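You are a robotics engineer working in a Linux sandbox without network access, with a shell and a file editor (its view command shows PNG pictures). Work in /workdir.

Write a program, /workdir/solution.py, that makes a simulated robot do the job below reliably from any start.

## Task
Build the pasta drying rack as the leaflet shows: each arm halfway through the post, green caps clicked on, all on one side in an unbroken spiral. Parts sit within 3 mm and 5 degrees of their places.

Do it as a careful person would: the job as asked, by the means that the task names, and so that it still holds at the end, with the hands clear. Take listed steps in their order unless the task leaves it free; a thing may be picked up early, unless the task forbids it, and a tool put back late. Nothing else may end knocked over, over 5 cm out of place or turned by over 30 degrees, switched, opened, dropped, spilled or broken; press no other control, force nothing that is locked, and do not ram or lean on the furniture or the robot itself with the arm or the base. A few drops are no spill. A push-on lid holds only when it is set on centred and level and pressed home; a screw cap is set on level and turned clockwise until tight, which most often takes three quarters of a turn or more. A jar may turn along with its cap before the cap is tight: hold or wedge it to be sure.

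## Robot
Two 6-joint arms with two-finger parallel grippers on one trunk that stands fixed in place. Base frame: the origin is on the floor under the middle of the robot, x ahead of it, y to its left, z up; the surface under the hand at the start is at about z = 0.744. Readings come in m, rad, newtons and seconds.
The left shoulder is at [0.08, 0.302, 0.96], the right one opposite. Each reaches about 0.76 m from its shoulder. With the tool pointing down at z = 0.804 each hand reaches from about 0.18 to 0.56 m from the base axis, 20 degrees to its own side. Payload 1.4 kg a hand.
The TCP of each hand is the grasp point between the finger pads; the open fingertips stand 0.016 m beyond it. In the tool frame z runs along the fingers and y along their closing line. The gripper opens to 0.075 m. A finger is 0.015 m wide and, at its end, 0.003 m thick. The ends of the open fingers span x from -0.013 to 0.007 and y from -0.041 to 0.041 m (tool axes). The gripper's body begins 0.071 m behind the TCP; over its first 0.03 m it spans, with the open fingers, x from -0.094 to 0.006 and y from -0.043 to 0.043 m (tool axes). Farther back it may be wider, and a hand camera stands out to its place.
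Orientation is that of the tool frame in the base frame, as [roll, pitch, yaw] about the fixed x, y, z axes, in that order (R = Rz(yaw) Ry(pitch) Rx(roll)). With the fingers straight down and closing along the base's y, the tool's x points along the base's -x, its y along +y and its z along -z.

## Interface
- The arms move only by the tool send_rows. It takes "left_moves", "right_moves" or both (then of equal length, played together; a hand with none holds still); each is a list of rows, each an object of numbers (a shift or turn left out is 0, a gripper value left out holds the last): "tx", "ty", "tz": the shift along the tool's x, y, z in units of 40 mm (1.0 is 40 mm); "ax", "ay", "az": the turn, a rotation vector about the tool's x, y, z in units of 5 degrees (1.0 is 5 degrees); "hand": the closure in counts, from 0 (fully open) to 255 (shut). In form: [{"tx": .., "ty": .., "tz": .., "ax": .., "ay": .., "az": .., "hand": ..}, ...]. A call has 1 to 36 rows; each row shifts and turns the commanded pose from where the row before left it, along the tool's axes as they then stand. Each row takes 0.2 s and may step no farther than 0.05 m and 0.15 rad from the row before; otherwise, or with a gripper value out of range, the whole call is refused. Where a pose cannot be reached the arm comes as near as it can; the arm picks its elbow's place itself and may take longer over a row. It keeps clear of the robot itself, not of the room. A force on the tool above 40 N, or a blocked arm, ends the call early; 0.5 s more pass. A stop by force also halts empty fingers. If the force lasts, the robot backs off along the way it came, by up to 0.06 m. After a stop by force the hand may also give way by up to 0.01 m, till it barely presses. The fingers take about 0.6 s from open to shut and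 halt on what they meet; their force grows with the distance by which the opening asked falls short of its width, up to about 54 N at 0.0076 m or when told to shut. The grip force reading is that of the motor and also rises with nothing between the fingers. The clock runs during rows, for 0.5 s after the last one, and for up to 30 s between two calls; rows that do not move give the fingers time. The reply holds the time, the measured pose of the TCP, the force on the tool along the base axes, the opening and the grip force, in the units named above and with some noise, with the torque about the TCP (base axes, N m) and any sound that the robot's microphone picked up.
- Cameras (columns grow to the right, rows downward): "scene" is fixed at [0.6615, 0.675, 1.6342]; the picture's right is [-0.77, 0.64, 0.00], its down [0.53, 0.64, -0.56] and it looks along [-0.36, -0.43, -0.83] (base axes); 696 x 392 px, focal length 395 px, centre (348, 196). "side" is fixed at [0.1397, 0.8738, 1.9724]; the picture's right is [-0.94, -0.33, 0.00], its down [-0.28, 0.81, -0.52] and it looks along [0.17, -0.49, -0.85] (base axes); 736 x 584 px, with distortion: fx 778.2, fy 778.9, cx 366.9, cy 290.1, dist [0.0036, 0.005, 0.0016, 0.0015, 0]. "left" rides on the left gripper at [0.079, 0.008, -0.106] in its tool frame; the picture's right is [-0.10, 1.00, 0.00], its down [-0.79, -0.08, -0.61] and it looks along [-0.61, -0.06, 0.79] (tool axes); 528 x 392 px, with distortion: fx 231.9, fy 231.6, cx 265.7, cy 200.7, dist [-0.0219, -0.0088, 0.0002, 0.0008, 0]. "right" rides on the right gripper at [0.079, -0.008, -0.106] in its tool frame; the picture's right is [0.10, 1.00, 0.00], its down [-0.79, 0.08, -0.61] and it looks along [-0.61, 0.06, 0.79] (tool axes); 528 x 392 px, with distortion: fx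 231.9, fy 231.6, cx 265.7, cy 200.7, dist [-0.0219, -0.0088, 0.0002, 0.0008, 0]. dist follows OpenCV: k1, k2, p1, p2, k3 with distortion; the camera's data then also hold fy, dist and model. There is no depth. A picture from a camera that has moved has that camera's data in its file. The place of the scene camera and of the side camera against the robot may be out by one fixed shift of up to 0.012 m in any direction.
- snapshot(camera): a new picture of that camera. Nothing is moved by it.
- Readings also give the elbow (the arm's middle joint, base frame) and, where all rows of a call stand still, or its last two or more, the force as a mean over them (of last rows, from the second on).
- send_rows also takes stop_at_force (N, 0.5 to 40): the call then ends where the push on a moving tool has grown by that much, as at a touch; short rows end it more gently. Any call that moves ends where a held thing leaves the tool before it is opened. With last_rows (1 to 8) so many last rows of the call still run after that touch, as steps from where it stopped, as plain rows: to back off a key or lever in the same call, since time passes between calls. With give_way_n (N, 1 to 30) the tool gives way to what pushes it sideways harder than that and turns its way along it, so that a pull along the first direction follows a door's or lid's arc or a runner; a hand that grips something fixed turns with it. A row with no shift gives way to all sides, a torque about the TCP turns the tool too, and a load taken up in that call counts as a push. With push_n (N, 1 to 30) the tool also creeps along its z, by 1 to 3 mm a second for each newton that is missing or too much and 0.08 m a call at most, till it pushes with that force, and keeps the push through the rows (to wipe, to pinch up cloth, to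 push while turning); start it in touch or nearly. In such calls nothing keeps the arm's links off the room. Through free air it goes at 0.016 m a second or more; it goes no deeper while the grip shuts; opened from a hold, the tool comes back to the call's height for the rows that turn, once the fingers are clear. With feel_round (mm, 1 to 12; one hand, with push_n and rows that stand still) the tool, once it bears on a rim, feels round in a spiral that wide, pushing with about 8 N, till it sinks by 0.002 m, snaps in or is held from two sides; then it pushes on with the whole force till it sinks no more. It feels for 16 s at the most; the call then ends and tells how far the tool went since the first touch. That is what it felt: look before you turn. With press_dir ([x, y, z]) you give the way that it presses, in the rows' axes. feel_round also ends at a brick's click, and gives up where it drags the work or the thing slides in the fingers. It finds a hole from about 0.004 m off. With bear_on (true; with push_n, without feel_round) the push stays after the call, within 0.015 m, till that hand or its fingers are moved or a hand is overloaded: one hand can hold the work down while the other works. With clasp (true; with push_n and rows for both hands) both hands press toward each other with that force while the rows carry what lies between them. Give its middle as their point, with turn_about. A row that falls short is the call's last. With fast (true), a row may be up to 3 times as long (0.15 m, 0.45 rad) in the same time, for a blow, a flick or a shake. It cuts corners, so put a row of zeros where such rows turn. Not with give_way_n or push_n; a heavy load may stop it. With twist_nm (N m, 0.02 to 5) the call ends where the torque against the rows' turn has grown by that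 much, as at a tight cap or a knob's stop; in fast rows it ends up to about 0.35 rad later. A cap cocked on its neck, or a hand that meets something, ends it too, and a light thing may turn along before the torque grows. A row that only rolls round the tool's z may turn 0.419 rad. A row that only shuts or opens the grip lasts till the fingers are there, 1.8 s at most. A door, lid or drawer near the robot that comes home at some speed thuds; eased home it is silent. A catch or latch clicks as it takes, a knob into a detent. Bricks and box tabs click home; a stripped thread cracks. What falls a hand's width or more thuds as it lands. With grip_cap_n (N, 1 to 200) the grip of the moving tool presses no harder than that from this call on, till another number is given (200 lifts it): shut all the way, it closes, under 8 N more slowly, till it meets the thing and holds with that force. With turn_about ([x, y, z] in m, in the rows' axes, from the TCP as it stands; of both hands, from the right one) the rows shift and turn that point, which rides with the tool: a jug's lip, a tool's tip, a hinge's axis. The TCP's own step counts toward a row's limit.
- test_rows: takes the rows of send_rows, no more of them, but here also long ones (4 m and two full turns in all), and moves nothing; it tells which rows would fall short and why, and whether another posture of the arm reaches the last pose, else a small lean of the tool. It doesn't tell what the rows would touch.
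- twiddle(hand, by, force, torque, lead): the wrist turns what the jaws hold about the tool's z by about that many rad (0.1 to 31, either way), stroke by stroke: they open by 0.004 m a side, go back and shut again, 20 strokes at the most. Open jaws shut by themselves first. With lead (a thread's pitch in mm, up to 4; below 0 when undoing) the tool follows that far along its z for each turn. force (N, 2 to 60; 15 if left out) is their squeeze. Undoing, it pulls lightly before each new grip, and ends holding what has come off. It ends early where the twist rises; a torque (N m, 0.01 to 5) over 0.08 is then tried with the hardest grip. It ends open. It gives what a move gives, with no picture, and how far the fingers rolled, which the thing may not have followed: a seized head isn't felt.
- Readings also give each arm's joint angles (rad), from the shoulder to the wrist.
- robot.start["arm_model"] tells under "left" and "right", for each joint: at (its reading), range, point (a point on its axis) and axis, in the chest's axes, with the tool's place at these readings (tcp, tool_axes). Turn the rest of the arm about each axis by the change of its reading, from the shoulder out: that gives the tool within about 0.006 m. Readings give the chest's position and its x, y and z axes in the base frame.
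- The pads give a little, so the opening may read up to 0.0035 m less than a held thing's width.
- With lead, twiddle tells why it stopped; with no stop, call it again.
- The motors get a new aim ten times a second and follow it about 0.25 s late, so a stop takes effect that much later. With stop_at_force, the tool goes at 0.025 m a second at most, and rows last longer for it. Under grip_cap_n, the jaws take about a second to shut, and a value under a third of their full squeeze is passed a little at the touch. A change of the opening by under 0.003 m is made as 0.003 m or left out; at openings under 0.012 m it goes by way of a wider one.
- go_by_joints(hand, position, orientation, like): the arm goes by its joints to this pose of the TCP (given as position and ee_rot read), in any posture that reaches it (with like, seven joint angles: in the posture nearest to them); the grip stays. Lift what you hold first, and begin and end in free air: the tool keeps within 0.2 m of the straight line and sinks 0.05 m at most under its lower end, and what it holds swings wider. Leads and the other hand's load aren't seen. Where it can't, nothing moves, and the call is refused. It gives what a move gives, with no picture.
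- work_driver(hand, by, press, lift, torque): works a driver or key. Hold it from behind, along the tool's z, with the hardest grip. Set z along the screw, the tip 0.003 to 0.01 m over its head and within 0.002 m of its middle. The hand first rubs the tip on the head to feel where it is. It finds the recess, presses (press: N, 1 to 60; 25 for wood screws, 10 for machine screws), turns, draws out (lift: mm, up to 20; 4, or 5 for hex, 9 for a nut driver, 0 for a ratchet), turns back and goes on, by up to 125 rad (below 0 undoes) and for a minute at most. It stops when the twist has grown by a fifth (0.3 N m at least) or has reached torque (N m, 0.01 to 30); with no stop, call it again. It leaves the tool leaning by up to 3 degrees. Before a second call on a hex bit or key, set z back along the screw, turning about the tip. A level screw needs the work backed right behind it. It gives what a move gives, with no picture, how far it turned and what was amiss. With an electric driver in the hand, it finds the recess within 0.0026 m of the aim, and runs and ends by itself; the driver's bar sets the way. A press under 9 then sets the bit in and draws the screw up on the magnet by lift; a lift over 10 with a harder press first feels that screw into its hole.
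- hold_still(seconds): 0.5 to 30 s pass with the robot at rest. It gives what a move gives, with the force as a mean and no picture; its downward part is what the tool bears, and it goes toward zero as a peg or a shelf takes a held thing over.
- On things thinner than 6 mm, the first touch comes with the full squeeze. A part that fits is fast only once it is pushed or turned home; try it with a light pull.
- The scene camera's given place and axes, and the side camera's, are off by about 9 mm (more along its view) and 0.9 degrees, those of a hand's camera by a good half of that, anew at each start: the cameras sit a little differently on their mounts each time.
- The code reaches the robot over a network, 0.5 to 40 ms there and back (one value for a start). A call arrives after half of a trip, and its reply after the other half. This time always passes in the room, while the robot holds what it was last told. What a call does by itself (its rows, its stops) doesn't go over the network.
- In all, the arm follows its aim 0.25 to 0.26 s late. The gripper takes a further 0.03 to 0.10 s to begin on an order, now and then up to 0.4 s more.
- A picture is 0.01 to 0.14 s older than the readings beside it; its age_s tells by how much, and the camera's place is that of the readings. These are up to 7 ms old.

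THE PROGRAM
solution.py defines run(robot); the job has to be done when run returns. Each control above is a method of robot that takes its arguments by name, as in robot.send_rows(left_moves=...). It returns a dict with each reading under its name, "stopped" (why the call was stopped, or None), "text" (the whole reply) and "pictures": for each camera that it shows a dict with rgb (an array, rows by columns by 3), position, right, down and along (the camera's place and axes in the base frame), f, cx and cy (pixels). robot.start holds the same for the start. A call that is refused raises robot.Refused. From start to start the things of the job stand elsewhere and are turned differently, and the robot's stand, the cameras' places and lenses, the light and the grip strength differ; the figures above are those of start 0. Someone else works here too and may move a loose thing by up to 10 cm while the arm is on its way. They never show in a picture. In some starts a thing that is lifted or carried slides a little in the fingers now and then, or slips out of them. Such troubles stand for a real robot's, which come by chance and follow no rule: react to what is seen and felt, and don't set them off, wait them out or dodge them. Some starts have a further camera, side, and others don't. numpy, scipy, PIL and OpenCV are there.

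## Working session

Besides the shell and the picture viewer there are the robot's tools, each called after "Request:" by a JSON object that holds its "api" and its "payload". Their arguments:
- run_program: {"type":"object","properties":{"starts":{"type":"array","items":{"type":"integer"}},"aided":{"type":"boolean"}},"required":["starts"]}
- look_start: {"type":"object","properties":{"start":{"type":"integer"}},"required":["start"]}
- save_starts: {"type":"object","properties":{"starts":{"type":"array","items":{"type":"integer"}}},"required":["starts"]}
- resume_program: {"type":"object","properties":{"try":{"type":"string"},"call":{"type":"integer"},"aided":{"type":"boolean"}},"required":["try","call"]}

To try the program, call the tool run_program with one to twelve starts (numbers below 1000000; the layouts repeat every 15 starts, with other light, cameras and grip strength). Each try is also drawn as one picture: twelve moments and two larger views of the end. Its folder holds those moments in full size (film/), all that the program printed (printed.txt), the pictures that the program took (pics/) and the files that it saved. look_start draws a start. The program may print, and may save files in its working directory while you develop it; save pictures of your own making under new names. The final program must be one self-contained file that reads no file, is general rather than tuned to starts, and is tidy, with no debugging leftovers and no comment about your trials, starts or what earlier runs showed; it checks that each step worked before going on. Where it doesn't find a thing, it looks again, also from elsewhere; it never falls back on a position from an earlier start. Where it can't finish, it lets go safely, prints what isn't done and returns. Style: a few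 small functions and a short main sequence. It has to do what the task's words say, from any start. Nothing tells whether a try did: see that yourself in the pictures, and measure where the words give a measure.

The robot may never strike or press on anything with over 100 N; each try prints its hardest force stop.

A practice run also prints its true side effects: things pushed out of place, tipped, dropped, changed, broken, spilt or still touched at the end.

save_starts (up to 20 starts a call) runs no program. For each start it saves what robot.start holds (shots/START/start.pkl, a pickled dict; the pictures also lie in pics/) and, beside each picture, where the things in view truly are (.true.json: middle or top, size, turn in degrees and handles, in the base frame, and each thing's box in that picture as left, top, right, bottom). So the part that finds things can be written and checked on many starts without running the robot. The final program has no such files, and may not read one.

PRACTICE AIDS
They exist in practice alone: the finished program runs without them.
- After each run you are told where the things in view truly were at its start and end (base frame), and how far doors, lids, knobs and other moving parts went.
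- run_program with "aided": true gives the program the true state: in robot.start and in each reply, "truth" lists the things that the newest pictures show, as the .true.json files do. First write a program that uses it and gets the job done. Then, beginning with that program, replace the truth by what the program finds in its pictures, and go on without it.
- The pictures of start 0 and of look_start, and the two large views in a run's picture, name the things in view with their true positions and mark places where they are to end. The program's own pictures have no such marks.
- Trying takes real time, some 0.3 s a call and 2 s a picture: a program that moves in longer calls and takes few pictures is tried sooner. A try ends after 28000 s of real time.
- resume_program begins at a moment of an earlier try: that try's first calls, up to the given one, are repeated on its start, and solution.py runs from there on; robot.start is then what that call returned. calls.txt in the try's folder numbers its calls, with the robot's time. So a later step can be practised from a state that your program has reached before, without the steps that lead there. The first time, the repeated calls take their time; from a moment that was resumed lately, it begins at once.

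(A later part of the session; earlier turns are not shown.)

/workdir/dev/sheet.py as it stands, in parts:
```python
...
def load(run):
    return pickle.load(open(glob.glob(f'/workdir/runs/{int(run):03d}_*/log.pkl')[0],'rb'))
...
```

```bash
cd /workdir && cat src/c_vision.py src/d_armmodel.py dev/build.py
```

```text
# ---------------------------------------------------------------- pictures

GAMMA = 1.0
OPPONENT = np.array([[0.3, 0.6, 0.1], [0.7, 0, -0.7], [-0.7, 1.4, -0.7]]).T


class Picture:
    """One camera picture, with its lens and the colour maps that the search for edges uses."""

    def __init__(self, camera, data):
        self.camera = camera + " camera"
        axes = Rotation.from_matrix(np.array([data["right"], data["down"], data["along"]]).T)
        self.given_pose = pose(data["position"], axes.as_rotvec())
        self.focal = np.array([data["f"], data.get("fy", data["f"])])
        self.centre = np.array([data["cx"], data["cy"]]) - 0.5
        self.distortion = data.get("dist", np.zeros(5))
        self.rgb = np.asarray(data["rgb"], np.float32)
        self.size = np.array(self.rgb.shape[1::-1])
        r, g, b = np.moveaxis(cv2.GaussianBlur(self.rgb, (0, 0), 0.7), 2, 0)
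        self.light = cv2.GaussianBlur((self.rgb / 255) ** GAMMA, (0, 0), 0.7)
        level = (r + g + b) / 3 + 10
        self.material = {"wood": np.clip((np.minimum(r - b, 5 * (r - g) + 15) / level - 0.08) / 0.15, 0, 1),
                         "green": np.clip((np.minimum(g - r, 2.5 * (g - b)) / level - 0.1) / 0.2, 0, 1),
                         "black": np.clip((130 - level) / 40, 0, 1)}

    def project(self, points):
        """Pixels of points given in the camera's axes; those outside its cone land far away."""
        k1, k2, p1, p2, k3 = self.distortion
        x, y = points[:, :2].T / np.maximum(points[:, 2], 1e-4)
        r2 = x * x + y * y
        gain = 1 + r2 * (k1 + r2 * (k2 + r2 * k3))
        lens = np.c_[x * gain + 2 * p1 * x * y + p2 * (r2 + 2 * x * x),
                     y * gain + p1 * (r2 + 2 * y * y) + 2 * p2 * x * y]
        return np.where((r2 < 2.9)[:, None], lens * self.focal + self.centre, -1e3)

    def holds(self, pixels, border=4):
        return ((pixels > border) & (pixels < self.size - 1 - border)).all(1)

    def edge_strength(self, outline, steps):
        """How much the picture looks like the thing's border, at these steps across each outline point."""
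        along = outline.normals[:, None, ::-1] * [1.2, -1.2]

        def across(image, shift):
            at = outline.pixels[:, None] + outline.normals[:, None] * (steps + shift)[:, None]
            return sum(sample(image, at + side * along) for side in (-1, 0, 1)) / 3

        outer, inner = across(self.light, 0.75), across(self.light, -0.75)
        slope = norm((outer - inner) @ OPPONENT, axis=2)
        contrast = 255 * norm((outer ** (1 / GAMMA) - inner ** (1 / GAMMA)) @ OPPONENT, axis=2)
        peak = slope >= cv2.dilate(slope, np.ones((1, 5)))
        peak[:, [0, -1]] = False
        inside = across(self.material[outline.material], -2.0)
        return slope, peak * inside * np.clip((contrast - 3.5) / (contrast + 6), 0, 1)


def sample(image, pixels):
    return cv2.remap(image, pixels.astype(np.float32), None, cv2.INTER_LINEAR, borderMode=cv2.BORDER_REPLICATE)


# ---------------------------------------------------------------- where everything is

class Frame:
    def __init__(self, index):
        self.slot = slice(6 * index, 6 * index + 6)
        self.parent, self.shape, self.reading, self.local = None, None, np.eye(4), np.eye(4)


class Outline:
    """Outline points in a picture: pixels, outward normals, and how they move with the state."""

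    def __init__(self, material, pixels, normals, jacobian):
        self.material, self.pixels, self.normals, self.jacobian = material, pixels, normals, jacobian


def spread(shift, turn):
    """Six standard deviations from a shift in mm and a turn in degrees (one or three of each)."""
    return np.r_[np.ones(3) * shift * MM, np.ones(3) * turn * DEG]


class World:
    """A tree of frames (joints, cameras, parts) whose errors one Kalman filter estimates together."""

    SIZE = 6 * 48

    def __init__(self):
        self.frames, self.known = {}, {}
        self.error, self.covariance = np.zeros(self.SIZE), np.zeros((self.SIZE, self.SIZE))

    def put(self, name, parent, local, doubt=np.zeros(6), shape=None):
        """Creates a frame, or places it anew and forgets what was known of it."""
        frame = self.frames.setdefault(name, Frame(len(self.frames)))
        frame.parent, frame.local, frame.shape = parent, local, shape or frame.shape
        self.covariance[frame.slot] = self.covariance[:, frame.slot] = 0
        self.loosen(name, doubt)

    def loosen(self, name, doubt, about=None):
        """Allows for an unknown motion of a frame, along and round the axes of the pose about."""
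        slot = self.frames[name].slot
        motion = np.diag(doubt) if about is None else twists(inv(self[name]) @ about) * doubt
        self.covariance[slot, slot] += motion @ motion.T
        self.known = {}

    def attach(self, name, parent):
        """Lets a frame ride on another parent from now on, keeping what is known of its pose."""
        frame, (T, moves), (carrier, carrier_moves) = self.frames[name], self.locate(name), self.locate(parent)
        change = np.eye(self.SIZE)
        change[frame.slot] = twists(inv(T)) @ (moves - carrier_moves)
        self.covariance = change @ self.covariance @ change.T
        frame.parent, frame.local, self.known = parent, inv(carrier) @ T, {}

    def read(self, name, reading):
        self.frames[name].reading, self.known = reading, {}

    def locate(self, name):
        """A frame's pose, and its twist for a change of each number of the state."""
        if name is None:
            return np.eye(4), np.zeros((6, self.SIZE))
        if name not in self.known:
            frame = self.frames[name]
            T, moves = self.locate(frame.parent)
            T, moves = T @ frame.reading @ frame.local @ pose(*self.error[frame.slot].reshape(2, 3)), moves.copy()
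            moves[:, frame.slot] = twists(T)
            self.known[name] = T, moves
        return self.known[name]

    def __getitem__(self, name):
        return self.locate(name)[0]

    def bodies(self):
        return {name: (frame.shape, self[name]) for name, frame in self.frames.items() if frame.shape}

    def assume(self, error):
        self.error, self.known = error, {}

    def solve(self, jacobian, misfit):
        """State error and covariance after measurements that are scaled to unit noise."""
        used = np.flatnonzero(np.abs(jacobian).sum(0) * self.covariance.diagonal() > 0)
        J, P = jacobian[:, used], self.covariance[:, used]
        gain = P @ inv(np.eye(len(used)) + J.T @ J @ P[used])
        return gain @ (J.T @ misfit), self.covariance - gain @ (J.T @ J) @ P.T

    def commit(self, error, covariance):
        for frame in self.frames.values():
            frame.local = frame.local @ pose(*error[frame.slot].reshape(2, 3))
        self.covariance = (covariance + covariance.T) / 2
        self.assume(np.zeros(self.SIZE))

    def constrain(self, name, other, relative, doubt):
        """Takes in that a frame has the pose relative in another, within doubt along its own axes."""
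        (T, moves), (reference, reference_moves) = self.locate(name), self.locate(other)
        jacobian = twists(inv(T)) @ (moves - reference_moves)
        self.commit(*self.solve(jacobian / doubt[:, None], offset(T, reference @ relative) / doubt))

    def hidden(self, eye, points):
        """Which of the points something covers, seen from eye."""
        covered, rays = np.zeros(len(points), bool), unit(points - eye)
        for shape, T in self.bodies().values():
            near = ~covered & (norm(np.cross(rays, apply(T, shape.centre) - eye), axis=1) < shape.radius)
            if near.any():
                local = apply(inv(T), np.vstack([eye, points[near]]))
                covered[near] = np.any([s.hides(local[0], local[1:]) for s in shape.solids], axis=0)
        return covered

    def outline(self, picture, names):
        """The visible outline of these things, as the present estimate has it."""
        camera, camera_moves = self.locate(picture.camera)
        eye, parts = camera[:3, 3], []
        for name in names:
            (T, moves), shape = self.locate(name), self.frames[name].shape
            edges = shape.outline(apply(inv(T), eye)) @ T[:3, :3].T
            edges[:, 0] += T[:3, 3]
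            pixels = picture.project(apply(inv(camera), edges[:, 0]))
            keep = np.unique(np.round(pixels / 4) @ [1, 1000], return_index=True)[1]
            keep = keep[picture.holds(pixels[keep])]
            pixels, (points, first, second) = pixels[keep], edges[keep].transpose(1, 0, 2)
            out = unit(np.cross(np.cross(first, second), points - eye))
            front = np.sum(first * (eye - points), axis=1, keepdims=True) > 0
            front, back = np.where(front, first, second), np.where(front, second, first)
            out *= np.sign(np.sum(out * np.cross(np.cross(front, back), front), axis=1, keepdims=True))
            slope = np.stack([picture.project(apply(inv(camera), points + 1e-5 * axis)) - pixels
                              for axis in (X, Y, Z)], axis=2) / 1e-5
            normals = unit(np.einsum("nij,nj->ni", slope, np.cross(first, second))[:, ::-1] * [1, -1])
            normals *= np.sign(np.einsum("ni,nij,nj->n", normals, slope, out))[:, None]
            slope = np.einsum("ni,nij->nj", normals, slope)
            lifted = points + (unit(eye - points) + front) * 0.0003
            beside = out / np.maximum(norm(slope, axis=1, keepdims=True), 1) * 2
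            beside += front * np.maximum(-np.sum(beside * front, axis=1, keepdims=True), 0)
            seen = ~self.hidden(eye, np.vstack([lifted, lifted + beside])).reshape(2, -1).any(0)
            jacobian = np.c_[slope, np.cross(points, slope)] @ (moves - camera_moves)
            self.dev(picture, name, T, eye, points, out, slope, normals, pixels, jacobian, seen)  # DEV
            parts.append((pixels[seen], normals[seen], jacobian[seen]))
        return Outline(shape.material, *map(np.vstack, zip(*parts)))

    def search(self, picture, outline, breadth):
        """Moves the estimate to where the outline lies best on edges, by narrowing random trials."""
        values, vectors = np.linalg.eigh(self.covariance)
        root = vectors[:, values > 1e-12] * np.sqrt(values[values > 1e-12])
        left, sizes, right = np.linalg.svd(outline.jacobian @ root, full_matrices=False)
        modes = sizes > 0.25 * np.sqrt(len(left))
        effect, basis = left[:, modes] * sizes[modes], root @ right[modes].T
        reach = np.percentile(norm(effect, axis=1), 90) * breadth
        if reach < 0.7:
            return
        half = int(min(3 * reach + 4, 70))
        strength = picture.edge_strength(outline, np.arange(-half, half + 1.0))[1].astype(np.float32)
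        here = np.linalg.lstsq(effect, outline.jacobian @ self.error, rcond=None)[0]
        random, rows = np.random.default_rng(0), np.arange(len(effect))[::len(effect) // 200 + 1]
        trials = random.normal(size=(1500, len(here))) * breadth
        for blur in np.geomspace(max(reach / 3, 1.5), 1.0, 7):
            kernel = np.exp(-0.5 * (np.arange(-int(2.5 * blur), int(2.5 * blur) + 1) / blur) ** 2)
            padded = np.pad(strength[rows], ((0, 0), (len(kernel) // 2,) * 2))
            soft = np.max([k * padded[:, i:i + 2 * half + 1] for i, k in enumerate(kernel)], axis=0)
            columns = np.clip(np.rint(trials @ effect[rows].T).astype(int) + half, 0, 2 * half)
            score = soft[np.arange(len(rows)), columns].mean(1) - 0.003 * np.sum((trials + here) ** 2, axis=1)
            best = trials[np.argsort(-score)[:30]]
            step = np.minimum(blur * np.sqrt(len(effect) / len(here)) / sizes[modes] * 1.3, 0.6)
            trials = np.vstack([best, np.repeat(best, 20, axis=0) + random.normal(size=(600, len(here))) * step])
        self.assume(self.error + basis @ best[0])

    def refine(self, picture, outline):
        """One Gauss-Newton step toward the nearest edges; gives the covariance and each point's miss."""
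        steps = np.arange(-4, 4.1, 0.5)
        contrast, strength = picture.edge_strength(outline, steps)
        rows, best = np.arange(len(strength)), np.argmax(strength * np.exp(-steps**2 / 12), axis=1)
        before, at, after = (contrast[rows, np.clip(best + i, 0, len(steps) - 1)] for i in (-1, 0, 1))
        found = steps[best] + 0.25 * (after - before) / np.maximum(2 * at - before - after, 1e-3)
        miss = found = np.where(strength[rows, best] > 0.08, found, 9)
        misfit = found + outline.jacobian @ self.error
        shared = np.c_[np.full(len(rows), 0.3), outline.normals * 0.15]
        for tolerance in (4.0, 2.5, 1.8):
            weight = np.clip(1 - (miss / tolerance) ** 2, 0, 1) * strength[rows, best] / 0.5
            ways, sizes, _ = np.linalg.svd(shared * weight[:, None], full_matrices=False)
            system = np.c_[outline.jacobian, misfit] * weight[:, None]
            system -= ways * (1 - 1 / np.hypot(1, sizes)) @ (ways.T @ system)
            error, covariance = self.solve(system[:, :-1], system[:, -1])
            miss = misfit - outline.jacobian @ error
        self.assume(error)
        return covariance, miss

    def fit(self, picture, names, needed=0.55):
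        """Fits things to a picture. True if they match, False if not, None if they are out of sight."""
        for stage in (1.0, 0.25, None, None):
            outline = self.outline(picture, names)
            if len(outline.pixels) < 8:
                self.assume(np.zeros(self.SIZE))
                return None
            if stage:
                self.search(picture, outline, stage)
            else:
                covariance, miss = self.refine(picture, outline)
        self.match = np.mean(np.abs(miss) < 1.0)
        self.trace(picture, names, outline, miss)  # DEV
        if self.match >= needed:
            self.commit(self.error, covariance)
        self.assume(np.zeros(self.SIZE))
        return bool(self.match >= needed)

    def trace(self, *args): pass  # DEV
    def dev(self, *args): pass  # DEV


def twists(T):
    """The 6 x 6 matrix that carries (shift, turn) from the axes of T to those of its parent."""
    R, M = T[:3, :3], np.zeros((6, 6))
    x, y, z = T[:3, 3]
    M[:3, :3] = M[3:, 3:] = R
    M[:3, 3:] = np.array([[0, -z, y], [z, 0, -x], [-y, x, 0]]) @ R
    return M
# ---------------------------------------------------------------- the robot's true shape

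JOINT_DOUBT = np.array([0.3, 0.8, 0.3, 2.2, 2.2, 2.2])
SAG = np.array([0, 0.9, 0.55, 3.0, 6.7, 0]) * DEG
BACKLASH = 0.12 * DEG


class Limb:
    """One robot arm in the world: its readings, bent by sag, backlash and the estimated errors."""

    def __init__(self, world, hand, reading, camera_pose):
        self.world, self.hand, self.reading, self.slack = world, hand, reading, 0.0
        self.mount = inv(reading) @ camera_pose
        parent = hand + " foot"
        world.put(parent, None, pose(FOOT[hand]), spread((8, 8, 5), (0.4, 1.4, 0.3)))
        for i, (axis, doubt) in enumerate(zip(JOINT_AXIS, JOINT_DOUBT)):
            world.put(f"{hand} link {i}", parent, pose(), spread(0, axis * doubt))
            parent = f"{hand} link {i}"
        world.put(hand, parent, TCP, shape=PALM)
        world.put(hand + " camera", hand, self.mount, spread(3, 0.4), CAMERA)
        for side, shape in FINGERS.items():
            world.put(f"{hand} finger {side}", hand, pose(), shape=shape)
        self.follow(reading, moved=True)
        world.constrain(hand, None, reading, spread(6, 5))

    def follow(self, reading, moved=False):
        """Takes in a new reading of the tool's pose."""
        q = joints(self.hand, reading)
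        self.slack = np.clip(self.slack - 0.5 * (q[0] - joints(self.hand, self.reading)[0]), -BACKLASH, BACKLASH)
        links, weight_at = link_poses(self.hand, q), apply(reading, [-0.044, 0, -0.09])
        lever = [np.cross(T[:3, 3] - weight_at, Z) @ T[:3, :3] @ axis for T, axis in zip(links, JOINT_AXIS)]
        q += SAG * lever + self.slack * np.eye(6)[0]
        for i, (at, axis) in enumerate(zip(JOINT_AT, JOINT_AXIS)):
            self.world.read(f"{self.hand} link {i}", pose(at, axis * q[i]))
        if moved:
            self.world.put(self.hand, f"{self.hand} link 5", TCP, spread(0.25, 0.07))
            self.world.loosen(self.hand, spread(0, 0.06 * Z), about=links[0])
        self.reading = reading

    def open_to(self, width):
        for side in FINGERS:
            self.world.read(f"{self.hand} finger {side}", pose(side * width / 2 * Y))


def tool_reading(reply, hand):
    return pose(reply[hand + "_position"], Rotation.from_euler("xyz", reply[hand + "_ee_rot"]).as_rotvec())
import glob,sys
final='final' in sys.argv
src='\n\n'.join(open(f).read() for f in sorted(glob.glob('/workdir/src/*.py')) if not(final and 'dev' in f.split('/')[-1]))
if final: src=''.join(l for l in src.splitlines(True) if '# DEV' not in l)
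open('/workdir/dev/sol.py','w').write(src)
if 'lib' not in sys.argv: open('/workdir/solution.py','w').write(src)
```

```bash
cd /workdir && cat dev/kin.py dev/cal.py dev/t4.py dev/sheet.py solution.py
```

```text
import numpy as np, pickle, cv2
from scipy.spatial.transform import Rotation as Rot
np.set_printoptions(precision=4, suppress=True, linewidth=170)
D=np.pi/180
X,Y,Z=np.eye(3)
FOOT={'left':np.array([0.06,0.3,0.96]),'right':np.array([0.06,-0.3,0.96])}
LO=np.array([-2.58,-1.535,0.035,-1.535,-1.535,-2.059]); HI=np.array([2.58,2.059,3.054,1.535,1.535,2.059])
T0=np.array([[0,0,1.],[0,1,0],[-1,0,0]])
def rot(v): return cv2.Rodrigues(np.asarray(v,float))[0]
def rotvec(R): return Rot.from_matrix(R).as_rotvec()
def unit(v): v=np.asarray(v,float); return v/np.linalg.norm(v)
def frame(R=np.eye(3),p=(0,0,0)):
    T=np.eye(4); T[:3,:3]=R; T[:3,3]=p; return T
inv=np.linalg.inv
def links(h,q):
    T=frame(p=FOOT[h]); out=[]
    for off,ax,a in zip(([0,0,0],[.02,0,0],[0,0,.264],[.245,0,.06],[.074,0,0],[.0353,0,0]),(Z,Y,Y,Y,Z,X),q-np.array([0,0,np.pi/2,0,0,0])):
        T=T@frame(rot(ax*a),off); out.append(T)
    out.append(T@frame(T0,[.131,0,-.044])); return out
def fk(h,q): return links(h,q)[-1]
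def ik(h,T):
    z=T[:3,2]; w=T[:3,3]-.1663*z-.044*T[:3,0]-FOOT[h]
    q1=np.arctan2(w[1],w[0]); Rz=rot(-Z*q1); z=Rz@z; w=Rz@w
    q5=np.arcsin(np.clip(z[1],-1,1)); pitch=np.arctan2(-z[2],z[0])
    r=w[0]-.02-.074*np.cos(pitch); hh=w[2]+.074*np.sin(pitch)
    a,b=.264,np.hypot(.245,.06); d=np.hypot(r,hh)
    c=(d*d-a*a-b*b)/(2*a*b)
    if abs(c)>1: return None
    bend=np.arccos(c)
    q2=np.arctan2(r,hh)-np.arctan2(b*np.sin(bend),a+b*np.cos(bend))
    q3=bend+np.arctan2(.06,.245)
    q4=pitch-q2-q3+np.pi/2
    M=(rot(Z*q1)@rot(Y*pitch)@rot(Z*q5)).T@T[:3,:3]@T0.T
    return np.array([q1,q2,q3,q4,q5,np.arctan2(M[2,1],M[1,1])])
def margin(h,T):
    q=ik(h,T)
    if q is None: return -9
    return min((q-LO).min(),(HI-q).min(),q[2]-0.24-0.2)
def tool(p,yaw=0,pitch=90,roll=0):
    return frame(rot(Z*yaw*D)@rot(Y*pitch*D)@rot(X*roll*D)@T0,p)
def read(r,h): return frame(Rot.from_euler('xyz',r[h+'_ee_rot']).as_matrix(),r[h+'_position'])
def row(A,B):
    M=inv(A)@B; v=rotvec(M[:3,:3])/(5*D); t=M[:3,3]/.04
    return dict(zip(('tx','ty','tz','ax','ay','az'),map(float,[*t,*v])))
def between(A,B,s):
    return frame(A[:3,:3]@rot(s*rotvec(A[:3,:3].T@B[:3,:3])),A[:3,3]+s*(B[:3,3]-A[:3,3]))
def gap(A,B): return np.linalg.norm(A[:3,3]-B[:3,3]),np.linalg.norm(rotvec(A[:3,:3].T@B[:3,:3]))
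class Bot:
    def __init__(s,robot):
        s.robot=robot; s.r=robot.start
        if 'left_position' not in s.r: s.r=robot.hold_still(seconds=0.5)
        s.cmd={h:read(s.r,h) for h in FOOT}; s.log=[]
    def pose(s,h): return read(s.r,h)
    def truth(s,name): return [t for t in s.r['truth'] if t['name'].endswith(name)]
    def play(s,h,path,**kw):
        for i in range(0,len(path),36):
            P=[s.cmd[h]]+path[i:i+36]
            s.r=s.robot.send_rows(**{h+'_moves':[row(a,b) for a,b in zip(P,P[1:])]},**kw)
            s.cmd[h]=P[-1]
            ex=[l for l in s.r['text'].split('\n') if not l.startswith(('left_','right_','time_s','chest','left joints','right joints'))]
            if ex: print('   #',ex)
            if s.r['stopped']:
                print('STOP',s.r['stopped']); s.cmd[h]=s.pose(h); return False
        return True
    def line(s,h,T,step=.03,turn=.12,**kw):
        d,a=gap(s.cmd[h],T); n=int(max(d/step,a/turn))+1
        return s.play(h,[between(s.cmd[h],T,(i+1)/n) for i in range(n)],**kw)
    def swing(s,h,T,step=.035,turn=.13):
        assert margin(h,T)>0,(h,T,ik(h,T))
        q0,q1=ik(h,s.cmd[h]),ik(h,T); n=1
        while True:
            P=[fk(h,q0+(q1-q0)*i/n) for i in range(n+1)]
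            g=np.array([gap(a,b) for a,b in zip(P,P[1:])]).max(0)
            if g[0]<step and g[1]<turn: break
            n+=1
        return s.play(h,P[1:])
    def shift(s,h,v,**kw):
        T=s.cmd[h].copy(); T[:3,3]+=v; return s.line(h,T,**kw)
    def grip(s,h,w,**kw):
        s.r=s.robot.send_rows(**{h+'_moves':[{'hand':float(np.clip(255*(1-w/.075),0,255))}]},**kw)
        return s.r[h+'_grip_width']
    def show(s,h,tag=''):
        T=s.pose(h); C=s.cmd[h]
        print(tag,h,s.r['time_s'],T[:3,3],'err',np.round((T[:3,3]-C[:3,3])*1e3,1),np.round(rotvec(T[:3,:3]@C[:3,:3].T)/D,1),'F',s.r[h+'_ft_force'],s.r[h+'_torque'],'w',s.r[h+'_grip_width'],s.r[h+'_grip_force'])
    def snap(s,cam,tag=''):
        p=s.robot.snapshot(camera=cam)
        s.log.append(dict(tag=tag,cam=cam,pic=p['pictures'][cam],truth=p.get('truth'),r={k:v for k,v in s.r.items() if k not in('pictures',)},cmd=dict(s.cmd)))
        return p['pictures'][cam]
    def save(s): pickle.dump(s.log,open('log.pkl','wb'))
import os; os.environ['OPENBLAS_NUM_THREADS']='1'
import sys,time,pickle; sys.path.insert(0,'/workdir/dev')
from sol import *
from sheet import load,sheet
np.set_printoptions(precision=2,suppress=True,linewidth=170)
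SC=3
def trace(self,pic,names,o,miss):
    if not hasattr(pic,'draw'): pic.draw=cv2.resize(pic.rgb[...,::-1].astype(np.uint8),None,fx=SC,fy=SC,interpolation=cv2.INTER_CUBIC)
    for p,m in zip(o.pixels,miss): cv2.circle(pic.draw,tuple(np.round(((p+.5)*SC-.5)*16).astype(int)),16,(0,255,0) if abs(m)<1 else (0,0,255),-1,cv2.LINE_AA,4)
    g=abs(miss)<1.5
    print(f'{names[0]}:{len(miss)}/{self.match:.2f}/{miss[g].mean():.2f}/{miss[g].std():.2f}',end=' ')
World.trace=trace
def setup(start,th):
    w=World(); limbs={}
    for h in HANDS: limbs[h]=Limb(w,h,tool_reading(start,h),Picture(h,start['pictures'][h]).given_pose); limbs[h].open_to(.075)
    for c in('scene','side'): w.put(c+' camera',None,Picture(c,start['pictures'][c]).given_pose,spread(10,.7))
    n={'arm':0,'cap':0}
    for t in th:
        k=t['name'].split()[-1]; T=pose(t['centre'],t['yaw']*DEG*Z)
        if k=='base': w.put('base',None,T@pose(.018*Z),spread(.3,(0,0,.3)),BASE)
        if k=='post': w.put('post',None,T@pose(turn=-np.pi/2*X)@pose(-(POST_TOP-TENON_LENGTH)/2*MM*Z),spread(1,(.3,.3,2)),POST)
        if k=='arm': w.put(f'arm {n[k]}',None,T@pose(turn=-np.pi/2*X)@pose((ARM_END-ARM_TIP)/2*MM*Z),spread(.4,(.2,.3,0)),ARM); n[k]+=1
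        if k=='cap': w.put(f'cap {n[k]}',None,T,spread(.3,0),CAP); n[k]+=1
    return w,limbs

def sequence(log,start,idx,th,groups=(['base'],[f'arm {k}' for k in range(6)],['post'],[f'cap {k}' for k in range(6)]),need=.55,w=None):
    w,limbs=w or setup(start,th); pics={}
    for i in idx:
        e=log[i]
        for h in HANDS: limbs[h].follow(tool_reading(e['r'],h),True); limbs[h].open_to(e['r'][h+'_grip_width'])
        p=pics[i]=Picture(e['cam'],e['pic']); p.i=i
        if e['cam'] in HANDS: limbs[e['cam']].follow(p.given_pose@inv(limbs[e['cam']].mount))
        for g in groups: w.fit(p,g,need)
        p.T=w[p.camera]; p.poses={k:w[k] for k in w.frames}
    return w,limbs,pics
from t2 import *
import t2
def data(s):
    log=pickle.load(open(f'/workdir/runs/005_start{s}/log.pkl','rb')); start=pickle.load(open(f'/workdir/runs/005_start{s}/start.pkl','rb'))
    th={(t['name'],tuple(t['centre'])):t for e in log for t in e['truth']}
    return log,start,list(th.values())
if __name__=='__main__':
  for s in eval(sys.argv[1]):
    log,start,th=data(s)
    for g,t2.LENS in((1,1),(1.5,0),(1.5,1),(2.2,1)):
        sol.GAMMA=g; R.clear(); w,l,pics=sequence(log,start,[4,5,0,2,*range(6,20)],th,need=.4)
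        print(s,g,t2.LENS,[[np.sqrt(np.mean(np.minimum(np.hstack([[0]]+[r[2] for r in R if r[1]==n and r[4][:4]==c])**2,1))).round(2).item() for n in('base','arm','post','cap')] for c in('left','righ','scen')],[lens(w,pics[i])[1][:5]*100 for i in(0,2)] if g==1.5 and t2.LENS else '')
import sys,pickle,cv2,numpy as np,glob
def load(run):
    return pickle.load(open(glob.glob(f'/workdir/runs/{int(run):03d}_*/log.pkl')[0],'rb'))
def sheet(ims,cols,out='/workdir/tmp/a.png'):
    H=max(i.shape[0] for i in ims); W=max(i.shape[1] for i in ims)
    ims=[cv2.copyMakeBorder(i,0,H-i.shape[0],0,W-i.shape[1],0) for i in ims]
    while len(ims)%cols: ims.append(np.zeros_like(ims[0]))
    cv2.imwrite(out,np.vstack([np.hstack(ims[i:i+cols]) for i in range(0,len(ims),cols)]))
if __name__=='__main__':
    log=load(sys.argv[1]); idx=eval(sys.argv[2]); cols=int(sys.argv[3]); sc=float(sys.argv[4]); crop=eval(sys.argv[5]) if len(sys.argv)>5 else None
    ims=[]
    for i in idx:
        if i>=len(log): continue
        e=log[i]; im=e['pic']['rgb'][...,::-1].copy()
        if e['cam'] in('side','scene'): im=cv2.resize(im,None,fx=min(528/im.shape[1],392/im.shape[0]),fy=min(528/im.shape[1],392/im.shape[0]),interpolation=cv2.INTER_AREA)
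        if crop: im=im[crop[1]:crop[3],crop[0]:crop[2]]
        im=cv2.resize(im,None,fx=sc,fy=sc,interpolation=cv2.INTER_CUBIC if sc>1 else cv2.INTER_AREA)
        cv2.putText(im,f"{i} {e['cam']} {e['tag']}",(3,14),0,.5,(0,255,255),1); ims.append(im)
    sheet(ims,cols); print(len(log))
import sys; sys.path.insert(0,'/workdir/dev')
from kin import *
def run(robot):
    sys.stdout=open('out.txt','w',buffering=1)
    b=Bot(robot); L,R='left','right'; rng=np.random.default_rng(1)
    pickle.dump(dict(robot.start),open('start.pkl','wb'))
    base=np.array(b.truth('base')[0]['centre'])
    try:
        def v(h,T,tag,cams=None):
            b.swing(h,T); b.show(h,tag)
            for c in cams or [h]: b.snap(c,tag)
        for h,sg in((L,1),(R,-1)):
            v(h,tool([.28,.3*sg,1.04],0,85),'A'); b.grip(h,0.015); b.snap(h,'A')
        b.snap('scene'); b.snap('side')
        for h,sg in((L,1),(R,-1)):
            v(h,tool([.45,.3*sg,1.0],0,78),'B')
            b.grip(h,.075)
            v(h,tool([.36,.3*sg,.88],0,85),'C')
            n=0
            while n<5:
                T=tool([0,0,0],rng.uniform(-60,10)*sg,rng.uniform(35,85),rng.uniform(-50,50))
                d=rng.uniform(.2,.32); T[:3,3]=base-T[:3,:3]@(np.array([.079,0,-.106])+d*unit([-.3,0,1]))
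                if margin(h,T)<.15 or T[2,3]<.88 or T[0,3]>base[0]+.05 or T[0,3]<.3: continue
                v(h,T,'base'); n+=1
            if h==R and abs(base[0]-.411)<.002:
                b.grip(h,0)
                for c,yw,pt in(([.53,.0,.93],0,55),([.555,.015,.92],0,60),([.54,.02,.89],0,45),([.55,-.09,.89],0,55),([.60,-.09,.87],0,55)):
                    T=tool([0,0,0],yw,pt); T[:3,3]=c-T[:3,:3]@[.079,-.008,-.106]; v(h,T,'leaf')
                b.shift(h,[-.1,0,.08])
            b.swing(h,tool([.28,.3*sg,1.04],0,85))
    finally:
        b.save()
```

View /workdir/start0/pics/000_side.png

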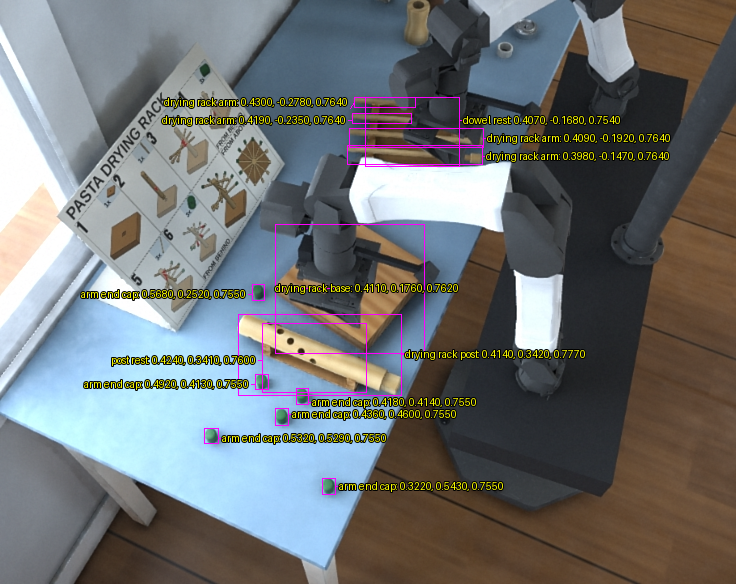

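View /workdir/start0/pics/000_left.png

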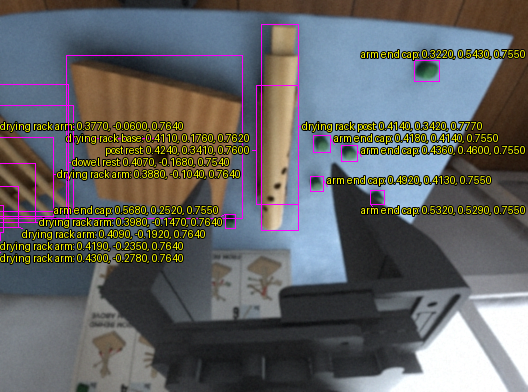

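```bash
cd /workdir && ls runs runs/*| head -80; ls tmp pics; cat shots/0/pics/*side.true.json | head -c 3500
```

```text
runs:
002_start0
003_start0
004_start0
004_start10
005_start12
005_start13
005_start15
005_start2
005_start4
005_start5

runs/002_start0:
calls.txt
film
film.png
pics
printed.txt
solution.py

runs/003_start0:
calls.txt
film
film.png
log.pkl
pics
printed.txt
solution.py

runs/004_start0:
calls.txt
film
film.png
log.pkl
out.txt
pics
printed.txt
solution.py

runs/004_start10:
calls.txt
film
film.png
log.pkl
out.txt
pics
printed.txt
solution.py

runs/005_start12:
calls.txt
film
film.png
log.pkl
out.txt
pics
printed.txt
solution.py
start.pkl

runs/005_start13:
calls.txt
film
film.png
log.pkl
out.txt
pics
printed.txt
solution.py
start.pkl

runs/005_start15:
calls.txt
film
film.png
log.pkl
out.txt
pics
printed.txt
solution.py
pics:

tmp:
a.png
b.png
o1
o2
{"time_s": 0.0, "things": [{"name": "drying rack base", "centre": [0.411, 0.176, 0.762], "size": [0.2, 0.2, 0.036], "yaw": -17.0, "tilt": 0, "foot_top_z": [0.744, 0.78], "box": [275, 224, 424, 353]}, {"name": "drying rack post", "centre": [0.414, 0.342, 0.777], "size": [0.038, 0.038, 0.295], "yaw": -95.0, "tilt": 90, "foot_top_z": [0.757, 0.796], "box": [238, 314, 401, 395]}, {"name": "drying rack arm", "centre": [0.377, -0.06, 0.764], "size": [0.02, 0.02, 0.272], "yaw": -76.0, "tilt": 90, "foot_top_z": [0.753, 0.774]}, {"name": "drying rack arm", "centre": [0.388, -0.104, 0.764], "size": [0.02, 0.02, 0.272], "yaw": -76.0, "tilt": 90, "foot_top_z": [0.753, 0.774]}, {"name": "drying rack arm", "centre": [0.398, -0.147, 0.764], "size": [0.02, 0.02, 0.272], "yaw": -76.0, "tilt": 90, "foot_top_z": [0.753, 0.774], "box": [347, 145, 482, 164]}, {"name": "drying rack arm", "centre": [0.409, -0.192, 0.764], "size":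 [0.02, 0.02, 0.272], "yaw": -76.0, "tilt": 90, "foot_top_z": [0.753, 0.774], "box": [349, 128, 483, 147]}, {"name": "drying rack arm", "centre": [0.419, -0.235, 0.764], "size": [0.02, 0.02, 0.272], "yaw": -76.0, "tilt": 90, "foot_top_z": [0.753, 0.774], "box": [352, 113, 411, 123]}, {"name": "drying rack arm", "centre": [0.43, -0.278, 0.764], "size": [0.02, 0.02, 0.272], "yaw": -76.0, "tilt": 90, "foot_top_z": [0.753, 0.774], "box": [354, 97, 415, 107]}, {"name": "arm end cap", "centre": [0.418, 0.414, 0.755], "size": [0.02, 0.02, 0.022], "yaw": -100.0, "tilt": 0, "foot_top_z": [0.744, 0.766], "box": [296, 388, 308, 404]}, {"name": "arm end cap", "centre": [0.322, 0.543, 0.755], "size": [0.02, 0.02, 0.022], "yaw": -92.0, "tilt": 0, "foot_top_z": [0.744, 0.766], "box": [322, 478, 335, 494]}, {"name": "arm end cap", "centre": [0.532, 0.529, 0.755], "size": [0.02, 0.02, 0.022], "yaw": 78.0, "tilt": 0, "foot_top_z": [0.744, 0.766], "box": [204, 428, 218, 443]}, {"name": "arm end cap", "centre": [0.436, 0.46, 0.755], "size": [0.02, 0.02, 0.022], "yaw": -40.0, "tilt": 0, "foot_top_z": [0.744, 0.766], "box": [275, 408, 288, 425]}, {"name": "arm end cap", "centre": [0.492, 0.413, 0.755], "size": [0.02, 0.02, 0.022], "yaw": -110.0, "tilt": 0, "foot_top_z": [0.744, 0.766], "box": [255, 374, 268, 389]}, {"name": "arm end cap", "centre": [0.568, 0.252, 0.755], "size": [0.02, 0.02, 0.022], "yaw": 35.0, "tilt": 0, "foot_top_z": [0.744, 0.766], "box": [252, 284, 264, 300]}, {"name": "post rest", "centre": [0.424, 0.341, 0.76], "size": [0.054, 0.18, 0.033], "yaw": -95.0, "tilt": 0, "foot_top_z": [0.744, 0.777], "box": [262, 323, 366, 392]}, {"name": "dowel rest", "centre": [0.407, -0.168, 0.754], "size": [0.253, 0.19, 0.02], "yaw": -76.0, "tilt": 0, "foot_top_z": [0.744, 0.764], "box":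 [365, 97, 459, 166]}]}
```

Request:
{"api": "run_program", "payload": {"starts": [0], "aided": true}}

```text
start 0: the program crashed; ended at 40 s after 42 calls; force stops 0; side effects: none; picture: runs/006_start0/film.png
truly, at the start (base frame, m): drying rack base middle [0.411, 0.176, 0.762], turned -17.0 degrees; drying rack post middle [0.414, 0.342, 0.777], turned -95.0 degrees; drying rack arm middle [0.377, -0.06, 0.764], turned -76.0 degrees; drying rack arm middle [0.388, -0.104, 0.764], turned -76.0 degrees; drying rack arm middle [0.398, -0.147, 0.764], turned -76.0 degrees; drying rack arm middle [0.409, -0.192, 0.764], turned -76.0 degrees; drying rack arm middle [0.419, -0.235, 0.764], turned -76.0 degrees; drying rack arm middle [0.43, -0.278, 0.764], turned -76.0 degrees; arm end cap middle [0.418, 0.414, 0.755], turned -100.0 degrees; arm end cap middle [0.322, 0.543, 0.755], turned -92.0 degrees; arm end cap middle [0.532, 0.529, 0.755], turned 78.0 degrees; arm end cap middle [0.436, 0.46, 0.755], turned -40.0 degrees; arm end cap middle [0.492, 0.413, 0.755], turned -110.0 degrees; arm end cap middle [0.568, 0.252, 0.755], turned 35.0 degrees; post rest middle [0.424, 0.341, 0.76], turned -95.0 degrees; dowel rest middle [0.407, -0.168, 0.754], turned -76.0 degrees
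truly, at the end (base frame, m): drying rack base middle [0.411, 0.176, 0.762], turned -17.0 degrees; drying rack post middle [0.414, 0.342, 0.777], turned -95.0 degrees; drying rack arm middle [0.377, -0.06, 0.764], turned -76.0 degrees; drying rack arm middle [0.388, -0.104, 0.764], turned -76.0 degrees; drying rack arm middle [0.398, -0.147, 0.764], turned -76.0 degrees; drying rack arm middle [0.409, -0.192, 0.764], turned -76.0 degrees; drying rack arm middle [0.419, -0.235, 0.764], turned -76.0 degrees; drying rack arm middle [0.43, -0.278, 0.764], turned -76.0 degrees; arm end cap middle [0.418, 0.414, 0.755], turned -100.0 degrees; arm end cap middle [0.322, 0.543, 0.755], turned -92.0 degrees; arm end cap middle [0.532, 0.529, 0.755], turned 78.0 degrees; arm end cap middle [0.436, 0.46, 0.755], turned -40.0 degrees; arm end cap middle [0.492, 0.413, 0.755], turned -110.0 degrees; arm end cap middle [0.568, 0.252, 0.755], turned 35.0 degrees; dowel rest middle [0.407, -0.168, 0.754], turned -76.0 degrees; post rest middle [0.424, 0.341, 0.76], turned -95.0 degrees
Traceback (most recent call last):
  File "solution.py", line 28, in run
    T=tool([0,0,0],yw,pt); T[:3,3]=c-T[:3,:3]@[.079,-.008,-.106]; v(h,T,'leaf')
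                                                                  ~^^^^^^^^^^^^
  File "solution.py", line 10, in v
    b.swing(h,T); b.show(h,tag)
    ~~~~~~~^^^^^
  File "/workdir/dev/kin.py", line 69, in swing
    assert margin(h,T)>0,(h,T,ik(h,T))
           ^^^^^^^^^^^^^
AssertionError: ('right', array([[-0.8192,  0.    ,  0.5736,  0.6555],
       [ 0.    ,  1.    ,  0.    ,  0.008 ],
       [-0.5736,  0.    , -0.8192,  0.8885],
       [ 0.    ,  0.    ,  0.    ,  1.    ]]), None)
```

Request:
{"api": "save_starts", "payload": {"starts": [16,17,18,19,20,21,22,23,24,25,26,27,28,29,30,31,32,33,34,35]}}

```text
shots/16: start.pkl, pics/000_scene.true.json, pics/000_right.true.json, pics/000_left.true.json, pics/000_side.true.json
shots/17: start.pkl, pics/000_scene.true.json, pics/000_right.true.json, pics/000_left.true.json, pics/000_side.true.json
shots/18: start.pkl, pics/000_scene.true.json, pics/000_right.true.json, pics/000_left.true.json, pics/000_side.true.json
shots/19: start.pkl, pics/000_scene.true.json, pics/000_right.true.json, pics/000_left.true.json, pics/000_side.true.json
shots/20: start.pkl, pics/000_scene.true.json, pics/000_right.true.json, pics/000_left.true.json, pics/000_side.true.json
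shots/21: start.pkl, pics/000_scene.true.json, pics/000_right.true.json, pics/000_left.true.json, pics/000_side.true.json
shots/22: start.pkl, pics/000_scene.true.json, pics/000_right.true.json, pics/000_left.true.json, pics/000_side.true.json
shots/23: start.pkl, pics/000_scene.true.json, pics/000_right.true.json, pics/000_left.true.json, pics/000_side.true.json
shots/24: start.pkl, pics/000_scene.true.json, pics/000_right.true.json, pics/000_left.true.json, pics/000_side.true.json
shots/25: start.pkl, pics/000_scene.true.json, pics/000_right.true.json, pics/000_left.true.json, pics/000_side.true.json
shots/26: start.pkl, pics/000_scene.true.json, pics/000_right.true.json, pics/000_left.true.json, pics/000_side.true.json
shots/27: start.pkl, pics/000_scene.true.json, pics/000_right.true.json, pics/000_left.true.json, pics/000_side.true.json
shots/28: start.pkl, pics/000_scene.true.json, pics/000_right.true.json, pics/000_left.true.json, pics/000_side.true.json
shots/29: start.pkl, pics/000_scene.true.json, pics/000_right.true.json, pics/000_left.true.json, pics/000_side.true.json
shots/30: start.pkl, pics/000_scene.true.json, pics/000_right.true.json, pics/000_left.true.json, pics/000_side.true.json
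shots/31: start.pkl, pics/000_scene.true.json, pics/000_right.true.json, pics/000_left.true.json, pics/000_side.true.json
shots/32: start.pkl, pics/000_scene.true.json, pics/000_right.true.json, pics/000_left.true.json, pics/000_side.true.json
shots/33: start.pkl, pics/000_scene.true.json, pics/000_right.true.json, pics/000_left.true.json, pics/000_side.true.json
shots/34: start.pkl, pics/000_scene.true.json, pics/000_right.true.json, pics/000_left.true.json, pics/000_side.true.json
shots/35: start.pkl, pics/000_scene.true.json, pics/000_right.true.json, pics/000_left.true.json, pics/000_side.true.json
```

```bash
cd /workdir && cat > dev/lay.py <<'E'
import json,glob,pickle,numpy as np
def truth(s):
    th={}
    for f in glob.glob(f'/workdir/shots/{s}/pics/*.true.json'):
        for t in json.load(open(f))['things']: th[(t['name'],tuple(t['centre']))]=t
    return list(th.values())
if __name__=='__main__':
  S=sorted((int(d.split('/')[-1]) for d in glob.glob('/workdir/shots/*')),key=lambda s:(s%15,s))
  for s in S:
    th=truth(s); g=lambda n:[t for t in th if t['name'].endswith(n)]
    f=lambda t:f"({t[0]['centre'][0]:.2f},{t[0]['centre'][1]:5.2f}|{t[0]['yaw']:4.0f})" if t else '   -   '
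    st=pickle.load(open(f'/workdir/shots/{s}/start.pkl','rb'))
    c=np.array([t['centre'] for t in g('cap')])
    print(f"{s:2d} z{g('base')[0]['foot_top_z'][0]:.3f} B{f(g('base'))} P{f(g('post'))} D{f(g('dowel rest'))} n{len(c)} cx {c[:,0].min():.2f}-{c[:,0].max():.2f} cy {c[:,1].min():.2f}-{c[:,1].max():.2f} L{np.round(st['left_position'],2)} R{np.round(st['right_position'],2)} {'side' in st['pictures']}")
E
python3 dev/lay.py
```

```text
 0 z0.744 B(0.41, 0.18| -17) P(0.41, 0.34| -95) D(0.41,-0.17| -76) n6 cx 0.32-0.57 cy 0.25-0.54 L[0.34 0.33 0.98] R[0.27 0.   0.98] True
30 z0.739 B(0.40, 0.03| -17) P(0.40, 0.19| -95) D(0.39,-0.32| -76) n6 cx 0.31-0.56 cy 0.10-0.39 L[0.3  0.15 0.99] R[ 0.3  -0.15  0.97] True
 1 z0.740 B(0.48,-0.05|-155) P(0.41, 0.14| -87) D(0.51,-0.37|-105) n6 cx 0.28-0.62 cy 0.05-0.33 L[0.31 0.12 0.97] R[ 0.25 -0.48  0.97] True
16 z0.733 B(0.48,-0.05|-155) P(0.41, 0.14| -87) D(0.51,-0.37|-105) n6 cx 0.28-0.62 cy 0.05-0.33 L[0.27 0.44 1.  ] R[ 0.3  -0.14  1.01] True
31 z0.749 B(0.58, 0.01|-155) P(0.50, 0.20| -87) D   -    n6 cx 0.37-0.72 cy 0.11-0.39 L[0.26 0.47 0.98] R[ 0.27 -0.46  0.98] True
 2 z0.744 B(0.57, 0.04|   1) P(0.53, 0.25| -86) D   -    n6 cx 0.43-0.63 cy 0.09-0.43 L[0.3  0.15 0.98] R[ 0.27 -0.45  1.  ] True
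17 z0.742 B(0.57, 0.04|   1) P(0.53, 0.25| -86) D   -    n6 cx 0.43-0.63 cy 0.09-0.43 L[0.3  0.15 0.98] R[ 0.27 -0.45  0.97] True
32 z0.736 B(0.47,-0.01|   1) P(0.43, 0.20| -86) D   -    n6 cx 0.33-0.53 cy 0.03-0.37 L[0.27 0.45 0.97] R[ 0.25 -0.48  0.97] True
 3 z0.737 B(0.48, 0.00| -67) P(0.40, 0.23|-104) D(0.41,-0.33| -94) n6 cx 0.30-0.71 cy 0.16-0.41 L[0.3  0.15 1.03] R[ 0.3  -0.15  0.97] True
18 z0.744 B(0.59, 0.04| -67) P(0.50, 0.27|-104) D   -    n6 cx 0.41-0.82 cy 0.20-0.45 L[0.25 0.48 1.02] R[ 0.28 -0.45  0.98] True
33 z0.734 B(0.48, 0.00| -67) P(0.40, 0.23|-104) D(0.41,-0.33| -94) n6 cx 0.30-0.71 cy 0.16-0.41 L[0.31 0.12 1.  ] R[ 0.31 -0.11  0.97] True
 4 z0.748 B(0.56, 0.08|  93) P(0.50, 0.24| -89) D   -    n6 cx 0.34-0.77 cy 0.07-0.38 L[0.24 0.49 1.02] R[ 0.28 -0.43  1.02] True
19 z0.735 B(0.51, 0.08|  93) P(0.45, 0.25| -89) D(0.44,-0.19| -86) n6 cx 0.29-0.72 cy 0.07-0.38 L[0.34 0.21 0.97] R[ 0.31 -0.11  0.97] True
34 z0.748 B(0.56, 0.08|  93) P(0.50, 0.24| -89) D   -    n6 cx 0.34-0.77 cy 0.07-0.38 L[0.23 0.49 1.01] R[ 0.28 -0.43  0.98] True
 5 z0.748 B(0.56, 0.00|  15) P(0.45, 0.23| -93) D   -    n6 cx 0.46-0.77 cy 0.21-0.43 L[0.26 0.47 1.01] R[ 0.26 -0.46  0.98] True
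20 z0.746 B(0.56, 0.00|  15) P(0.45, 0.23| -93) D   -    n6 cx 0.46-0.77 cy 0.21-0.43 L[0.26 0.47 0.98] R[ 0.26 -0.46  0.98] True
35 z0.733 B(0.52, 0.05|  15) P(0.40, 0.28| -93) D(0.49,-0.30| -96) n6 cx 0.41-0.72 cy 0.26-0.48 L[0.29 0.16 1.03] R[ 0.26 -0.09  1.02] True
 6 z0.730 B(0.47, 0.08|-172) P(0.42, 0.24| -84) D(0.47,-0.27| -71) n6 cx 0.30-0.60 cy -0.01-0.44 L[0.26 0.46 0.99] R[ 0.32 -0.1   0.96] True
21 z0.743 B(0.57, 0.04|-172) P(0.53, 0.20| -84) D   -    n6 cx 0.40-0.70 cy -0.06-0.39 L[0.31 0.13 1.  ] R[ 0.25 -0.48  0.98] True
 7 z0.745 B(0.60,-0.09|  82) P(0.53, 0.15| -88) D   -    n6 cx 0.42-0.70 cy 0.08-0.39 L[0.28 0.44 0.98] R[ 0.25 -0.48  0.98] True
22 z0.734 B(0.60,-0.09|  82) P(0.53, 0.15| -88) D   -    n6 cx 0.42-0.70 cy 0.08-0.39 L[0.28 0.44 0.97] R[ 0.25 -0.48  1.01] True
 8 z0.740 B(0.57, 0.05|  99) P(0.40, 0.24| -96) D(0.48,-0.28| -98) n6 cx 0.35-0.68 cy 0.03-0.44 L[0.3  0.14 1.  ] R[ 0.32 -0.1   0.97] True
23 z0.746 B(0.57, 0.05|  99) P(0.40, 0.24| -96) D   -    n6 cx 0.35-0.68 cy 0.03-0.44 L[0.3  0.14 1.  ] R[ 0.27 -0.45  0.98] True
 9 z0.735 B(0.58,-0.01|  99) P(0.45, 0.20| -83) D   -    n6 cx 0.41-0.53 cy 0.12-0.39 L[0.31 0.11 0.97] R[ 0.24 -0.49  0.97] True
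24 z0.742 B(0.58,-0.01|  99) P(0.45, 0.20| -83) D   -    n6 cx 0.41-0.53 cy 0.12-0.39 L[0.28 0.44 0.98] R[ 0.24 -0.49  1.03] True
10 z0.743 B(0.49,-0.02| -91) P(0.47, 0.27| -76) D(0.41,-0.31| -77) n6 cx 0.30-0.65 cy 0.11-0.38 L[0.32 0.09 0.97] R[ 0.3  -0.13  0.97] True
25 z0.750 B(0.59,-0.08| -91) P(0.56, 0.21| -76) D   -    n6 cx 0.40-0.75 cy 0.06-0.33 L[0.28 0.43 1.  ] R[ 0.24 -0.49  1.03] True
11 z0.738 B(0.55,-0.08| -95) P(0.45, 0.13|-104) D(0.43,-0.41| -89) n6 cx 0.36-0.71 cy -0.01-0.26 L[0.29 0.42 0.96] R[ 0.3  -0.25  0.97] True
26 z0.741 B(0.55,-0.08| -95) P(0.45, 0.13|-104) D(0.43,-0.41| -89) n6 cx 0.36-0.71 cy -0.01-0.26 L[0.29 0.41 0.97] R[ 0.31 -0.24  0.97] True
12 z0.742 B(0.62,-0.09|-112) P(0.57, 0.13|-108) D(0.56,-0.39|-102) n6 cx 0.41-0.71 cy -0.08-0.27 L[0.28 0.43 0.97] R[ 0.24 -0.49  1.01] True
27 z0.741 B(0.62,-0.09|-112) P(0.57, 0.13|-108) D(0.56,-0.39|-102) n6 cx 0.41-0.71 cy -0.08-0.27 L[0.32 0.09 0.97] R[ 0.24 -0.49  0.99] True
13 z0.749 B(0.46, 0.23|  54) P(0.45, 0.41| -84) D   -    n6 cx 0.28-0.64 cy 0.28-0.63 L[0.2  0.52 0.98] R[ 0.3  -0.39  0.98] True
28 z0.747 B(0.47, 0.04|   9) P(0.60, 0.18|-129) D(0.29,-0.22|-119) n6 cx 0.61-0.76 cy -0.04-0.46 L[0.27 0.45 0.98] R[ 0.25 -0.1   1.03] True
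14 z0.747 B(0.56, 0.01| -94) P(0.50, 0.20| -76) D(0.50,-0.36|-113) n6 cx 0.38-0.66 cy -0.06-0.41 L[0.26 0.46 1.02] R[ 0.32 -0.11  0.98] True
29 z0.738 B(0.51, 0.01| -94) P(0.45, 0.21| -76) D(0.45,-0.35|-113) n6 cx 0.33-0.61 cy -0.06-0.41 L[0.26 0.47 0.96] R[ 0.3  -0.14  0.97] True
```

Request:
{"api": "save_starts", "payload": {"starts": [36,37,38,39,40,41,42,43,44,45,46,47,48,49,50,51,52,53,54,55]}}

```text
shots/36: start.pkl, pics/000_scene.true.json, pics/000_right.true.json, pics/000_left.true.json, pics/000_side.true.json
shots/37: start.pkl, pics/000_scene.true.json, pics/000_right.true.json, pics/000_left.true.json, pics/000_side.true.json
shots/38: start.pkl, pics/000_scene.true.json, pics/000_right.true.json, pics/000_left.true.json, pics/000_side.true.json
shots/39: start.pkl, pics/000_scene.true.json, pics/000_right.true.json, pics/000_left.true.json, pics/000_side.true.json
shots/40: start.pkl, pics/000_scene.true.json, pics/000_right.true.json, pics/000_left.true.json, pics/000_side.true.json
shots/41: start.pkl, pics/000_scene.true.json, pics/000_right.true.json, pics/000_left.true.json, pics/000_side.true.json
shots/42: start.pkl, pics/000_scene.true.json, pics/000_right.true.json, pics/000_left.true.json, pics/000_side.true.json
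shots/43: start.pkl, pics/000_scene.true.json, pics/000_right.true.json, pics/000_left.true.json, pics/000_side.true.json
shots/44: start.pkl, pics/000_scene.true.json, pics/000_right.true.json, pics/000_left.true.json, pics/000_side.true.json
shots/45: start.pkl, pics/000_scene.true.json, pics/000_right.true.json, pics/000_left.true.json, pics/000_side.true.json
shots/46: start.pkl, pics/000_scene.true.json, pics/000_right.true.json, pics/000_left.true.json, pics/000_side.true.json
shots/47: start.pkl, pics/000_scene.true.json, pics/000_right.true.json, pics/000_left.true.json, pics/000_side.true.json
shots/48: start.pkl, pics/000_scene.true.json, pics/000_right.true.json, pics/000_left.true.json, pics/000_side.true.json
shots/49: start.pkl, pics/000_scene.true.json, pics/000_right.true.json, pics/000_left.true.json, pics/000_side.true.json
shots/50: start.pkl, pics/000_scene.true.json, pics/000_right.true.json, pics/000_left.true.json, pics/000_side.true.json
shots/51: start.pkl, pics/000_scene.true.json, pics/000_right.true.json, pics/000_left.true.json, pics/000_side.true.json
shots/52: start.pkl, pics/000_scene.true.json, pics/000_right.true.json, pics/000_left.true.json, pics/000_side.true.json
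shots/53: start.pkl, pics/000_scene.true.json, pics/000_right.true.json, pics/000_left.true.json, pics/000_side.true.json
shots/54: start.pkl, pics/000_scene.true.json, pics/000_right.true.json, pics/000_left.true.json, pics/000_side.true.json
shots/55: start.pkl, pics/000_scene.true.json, pics/000_right.true.json, pics/000_left.true.json, pics/000_side.true.json
```

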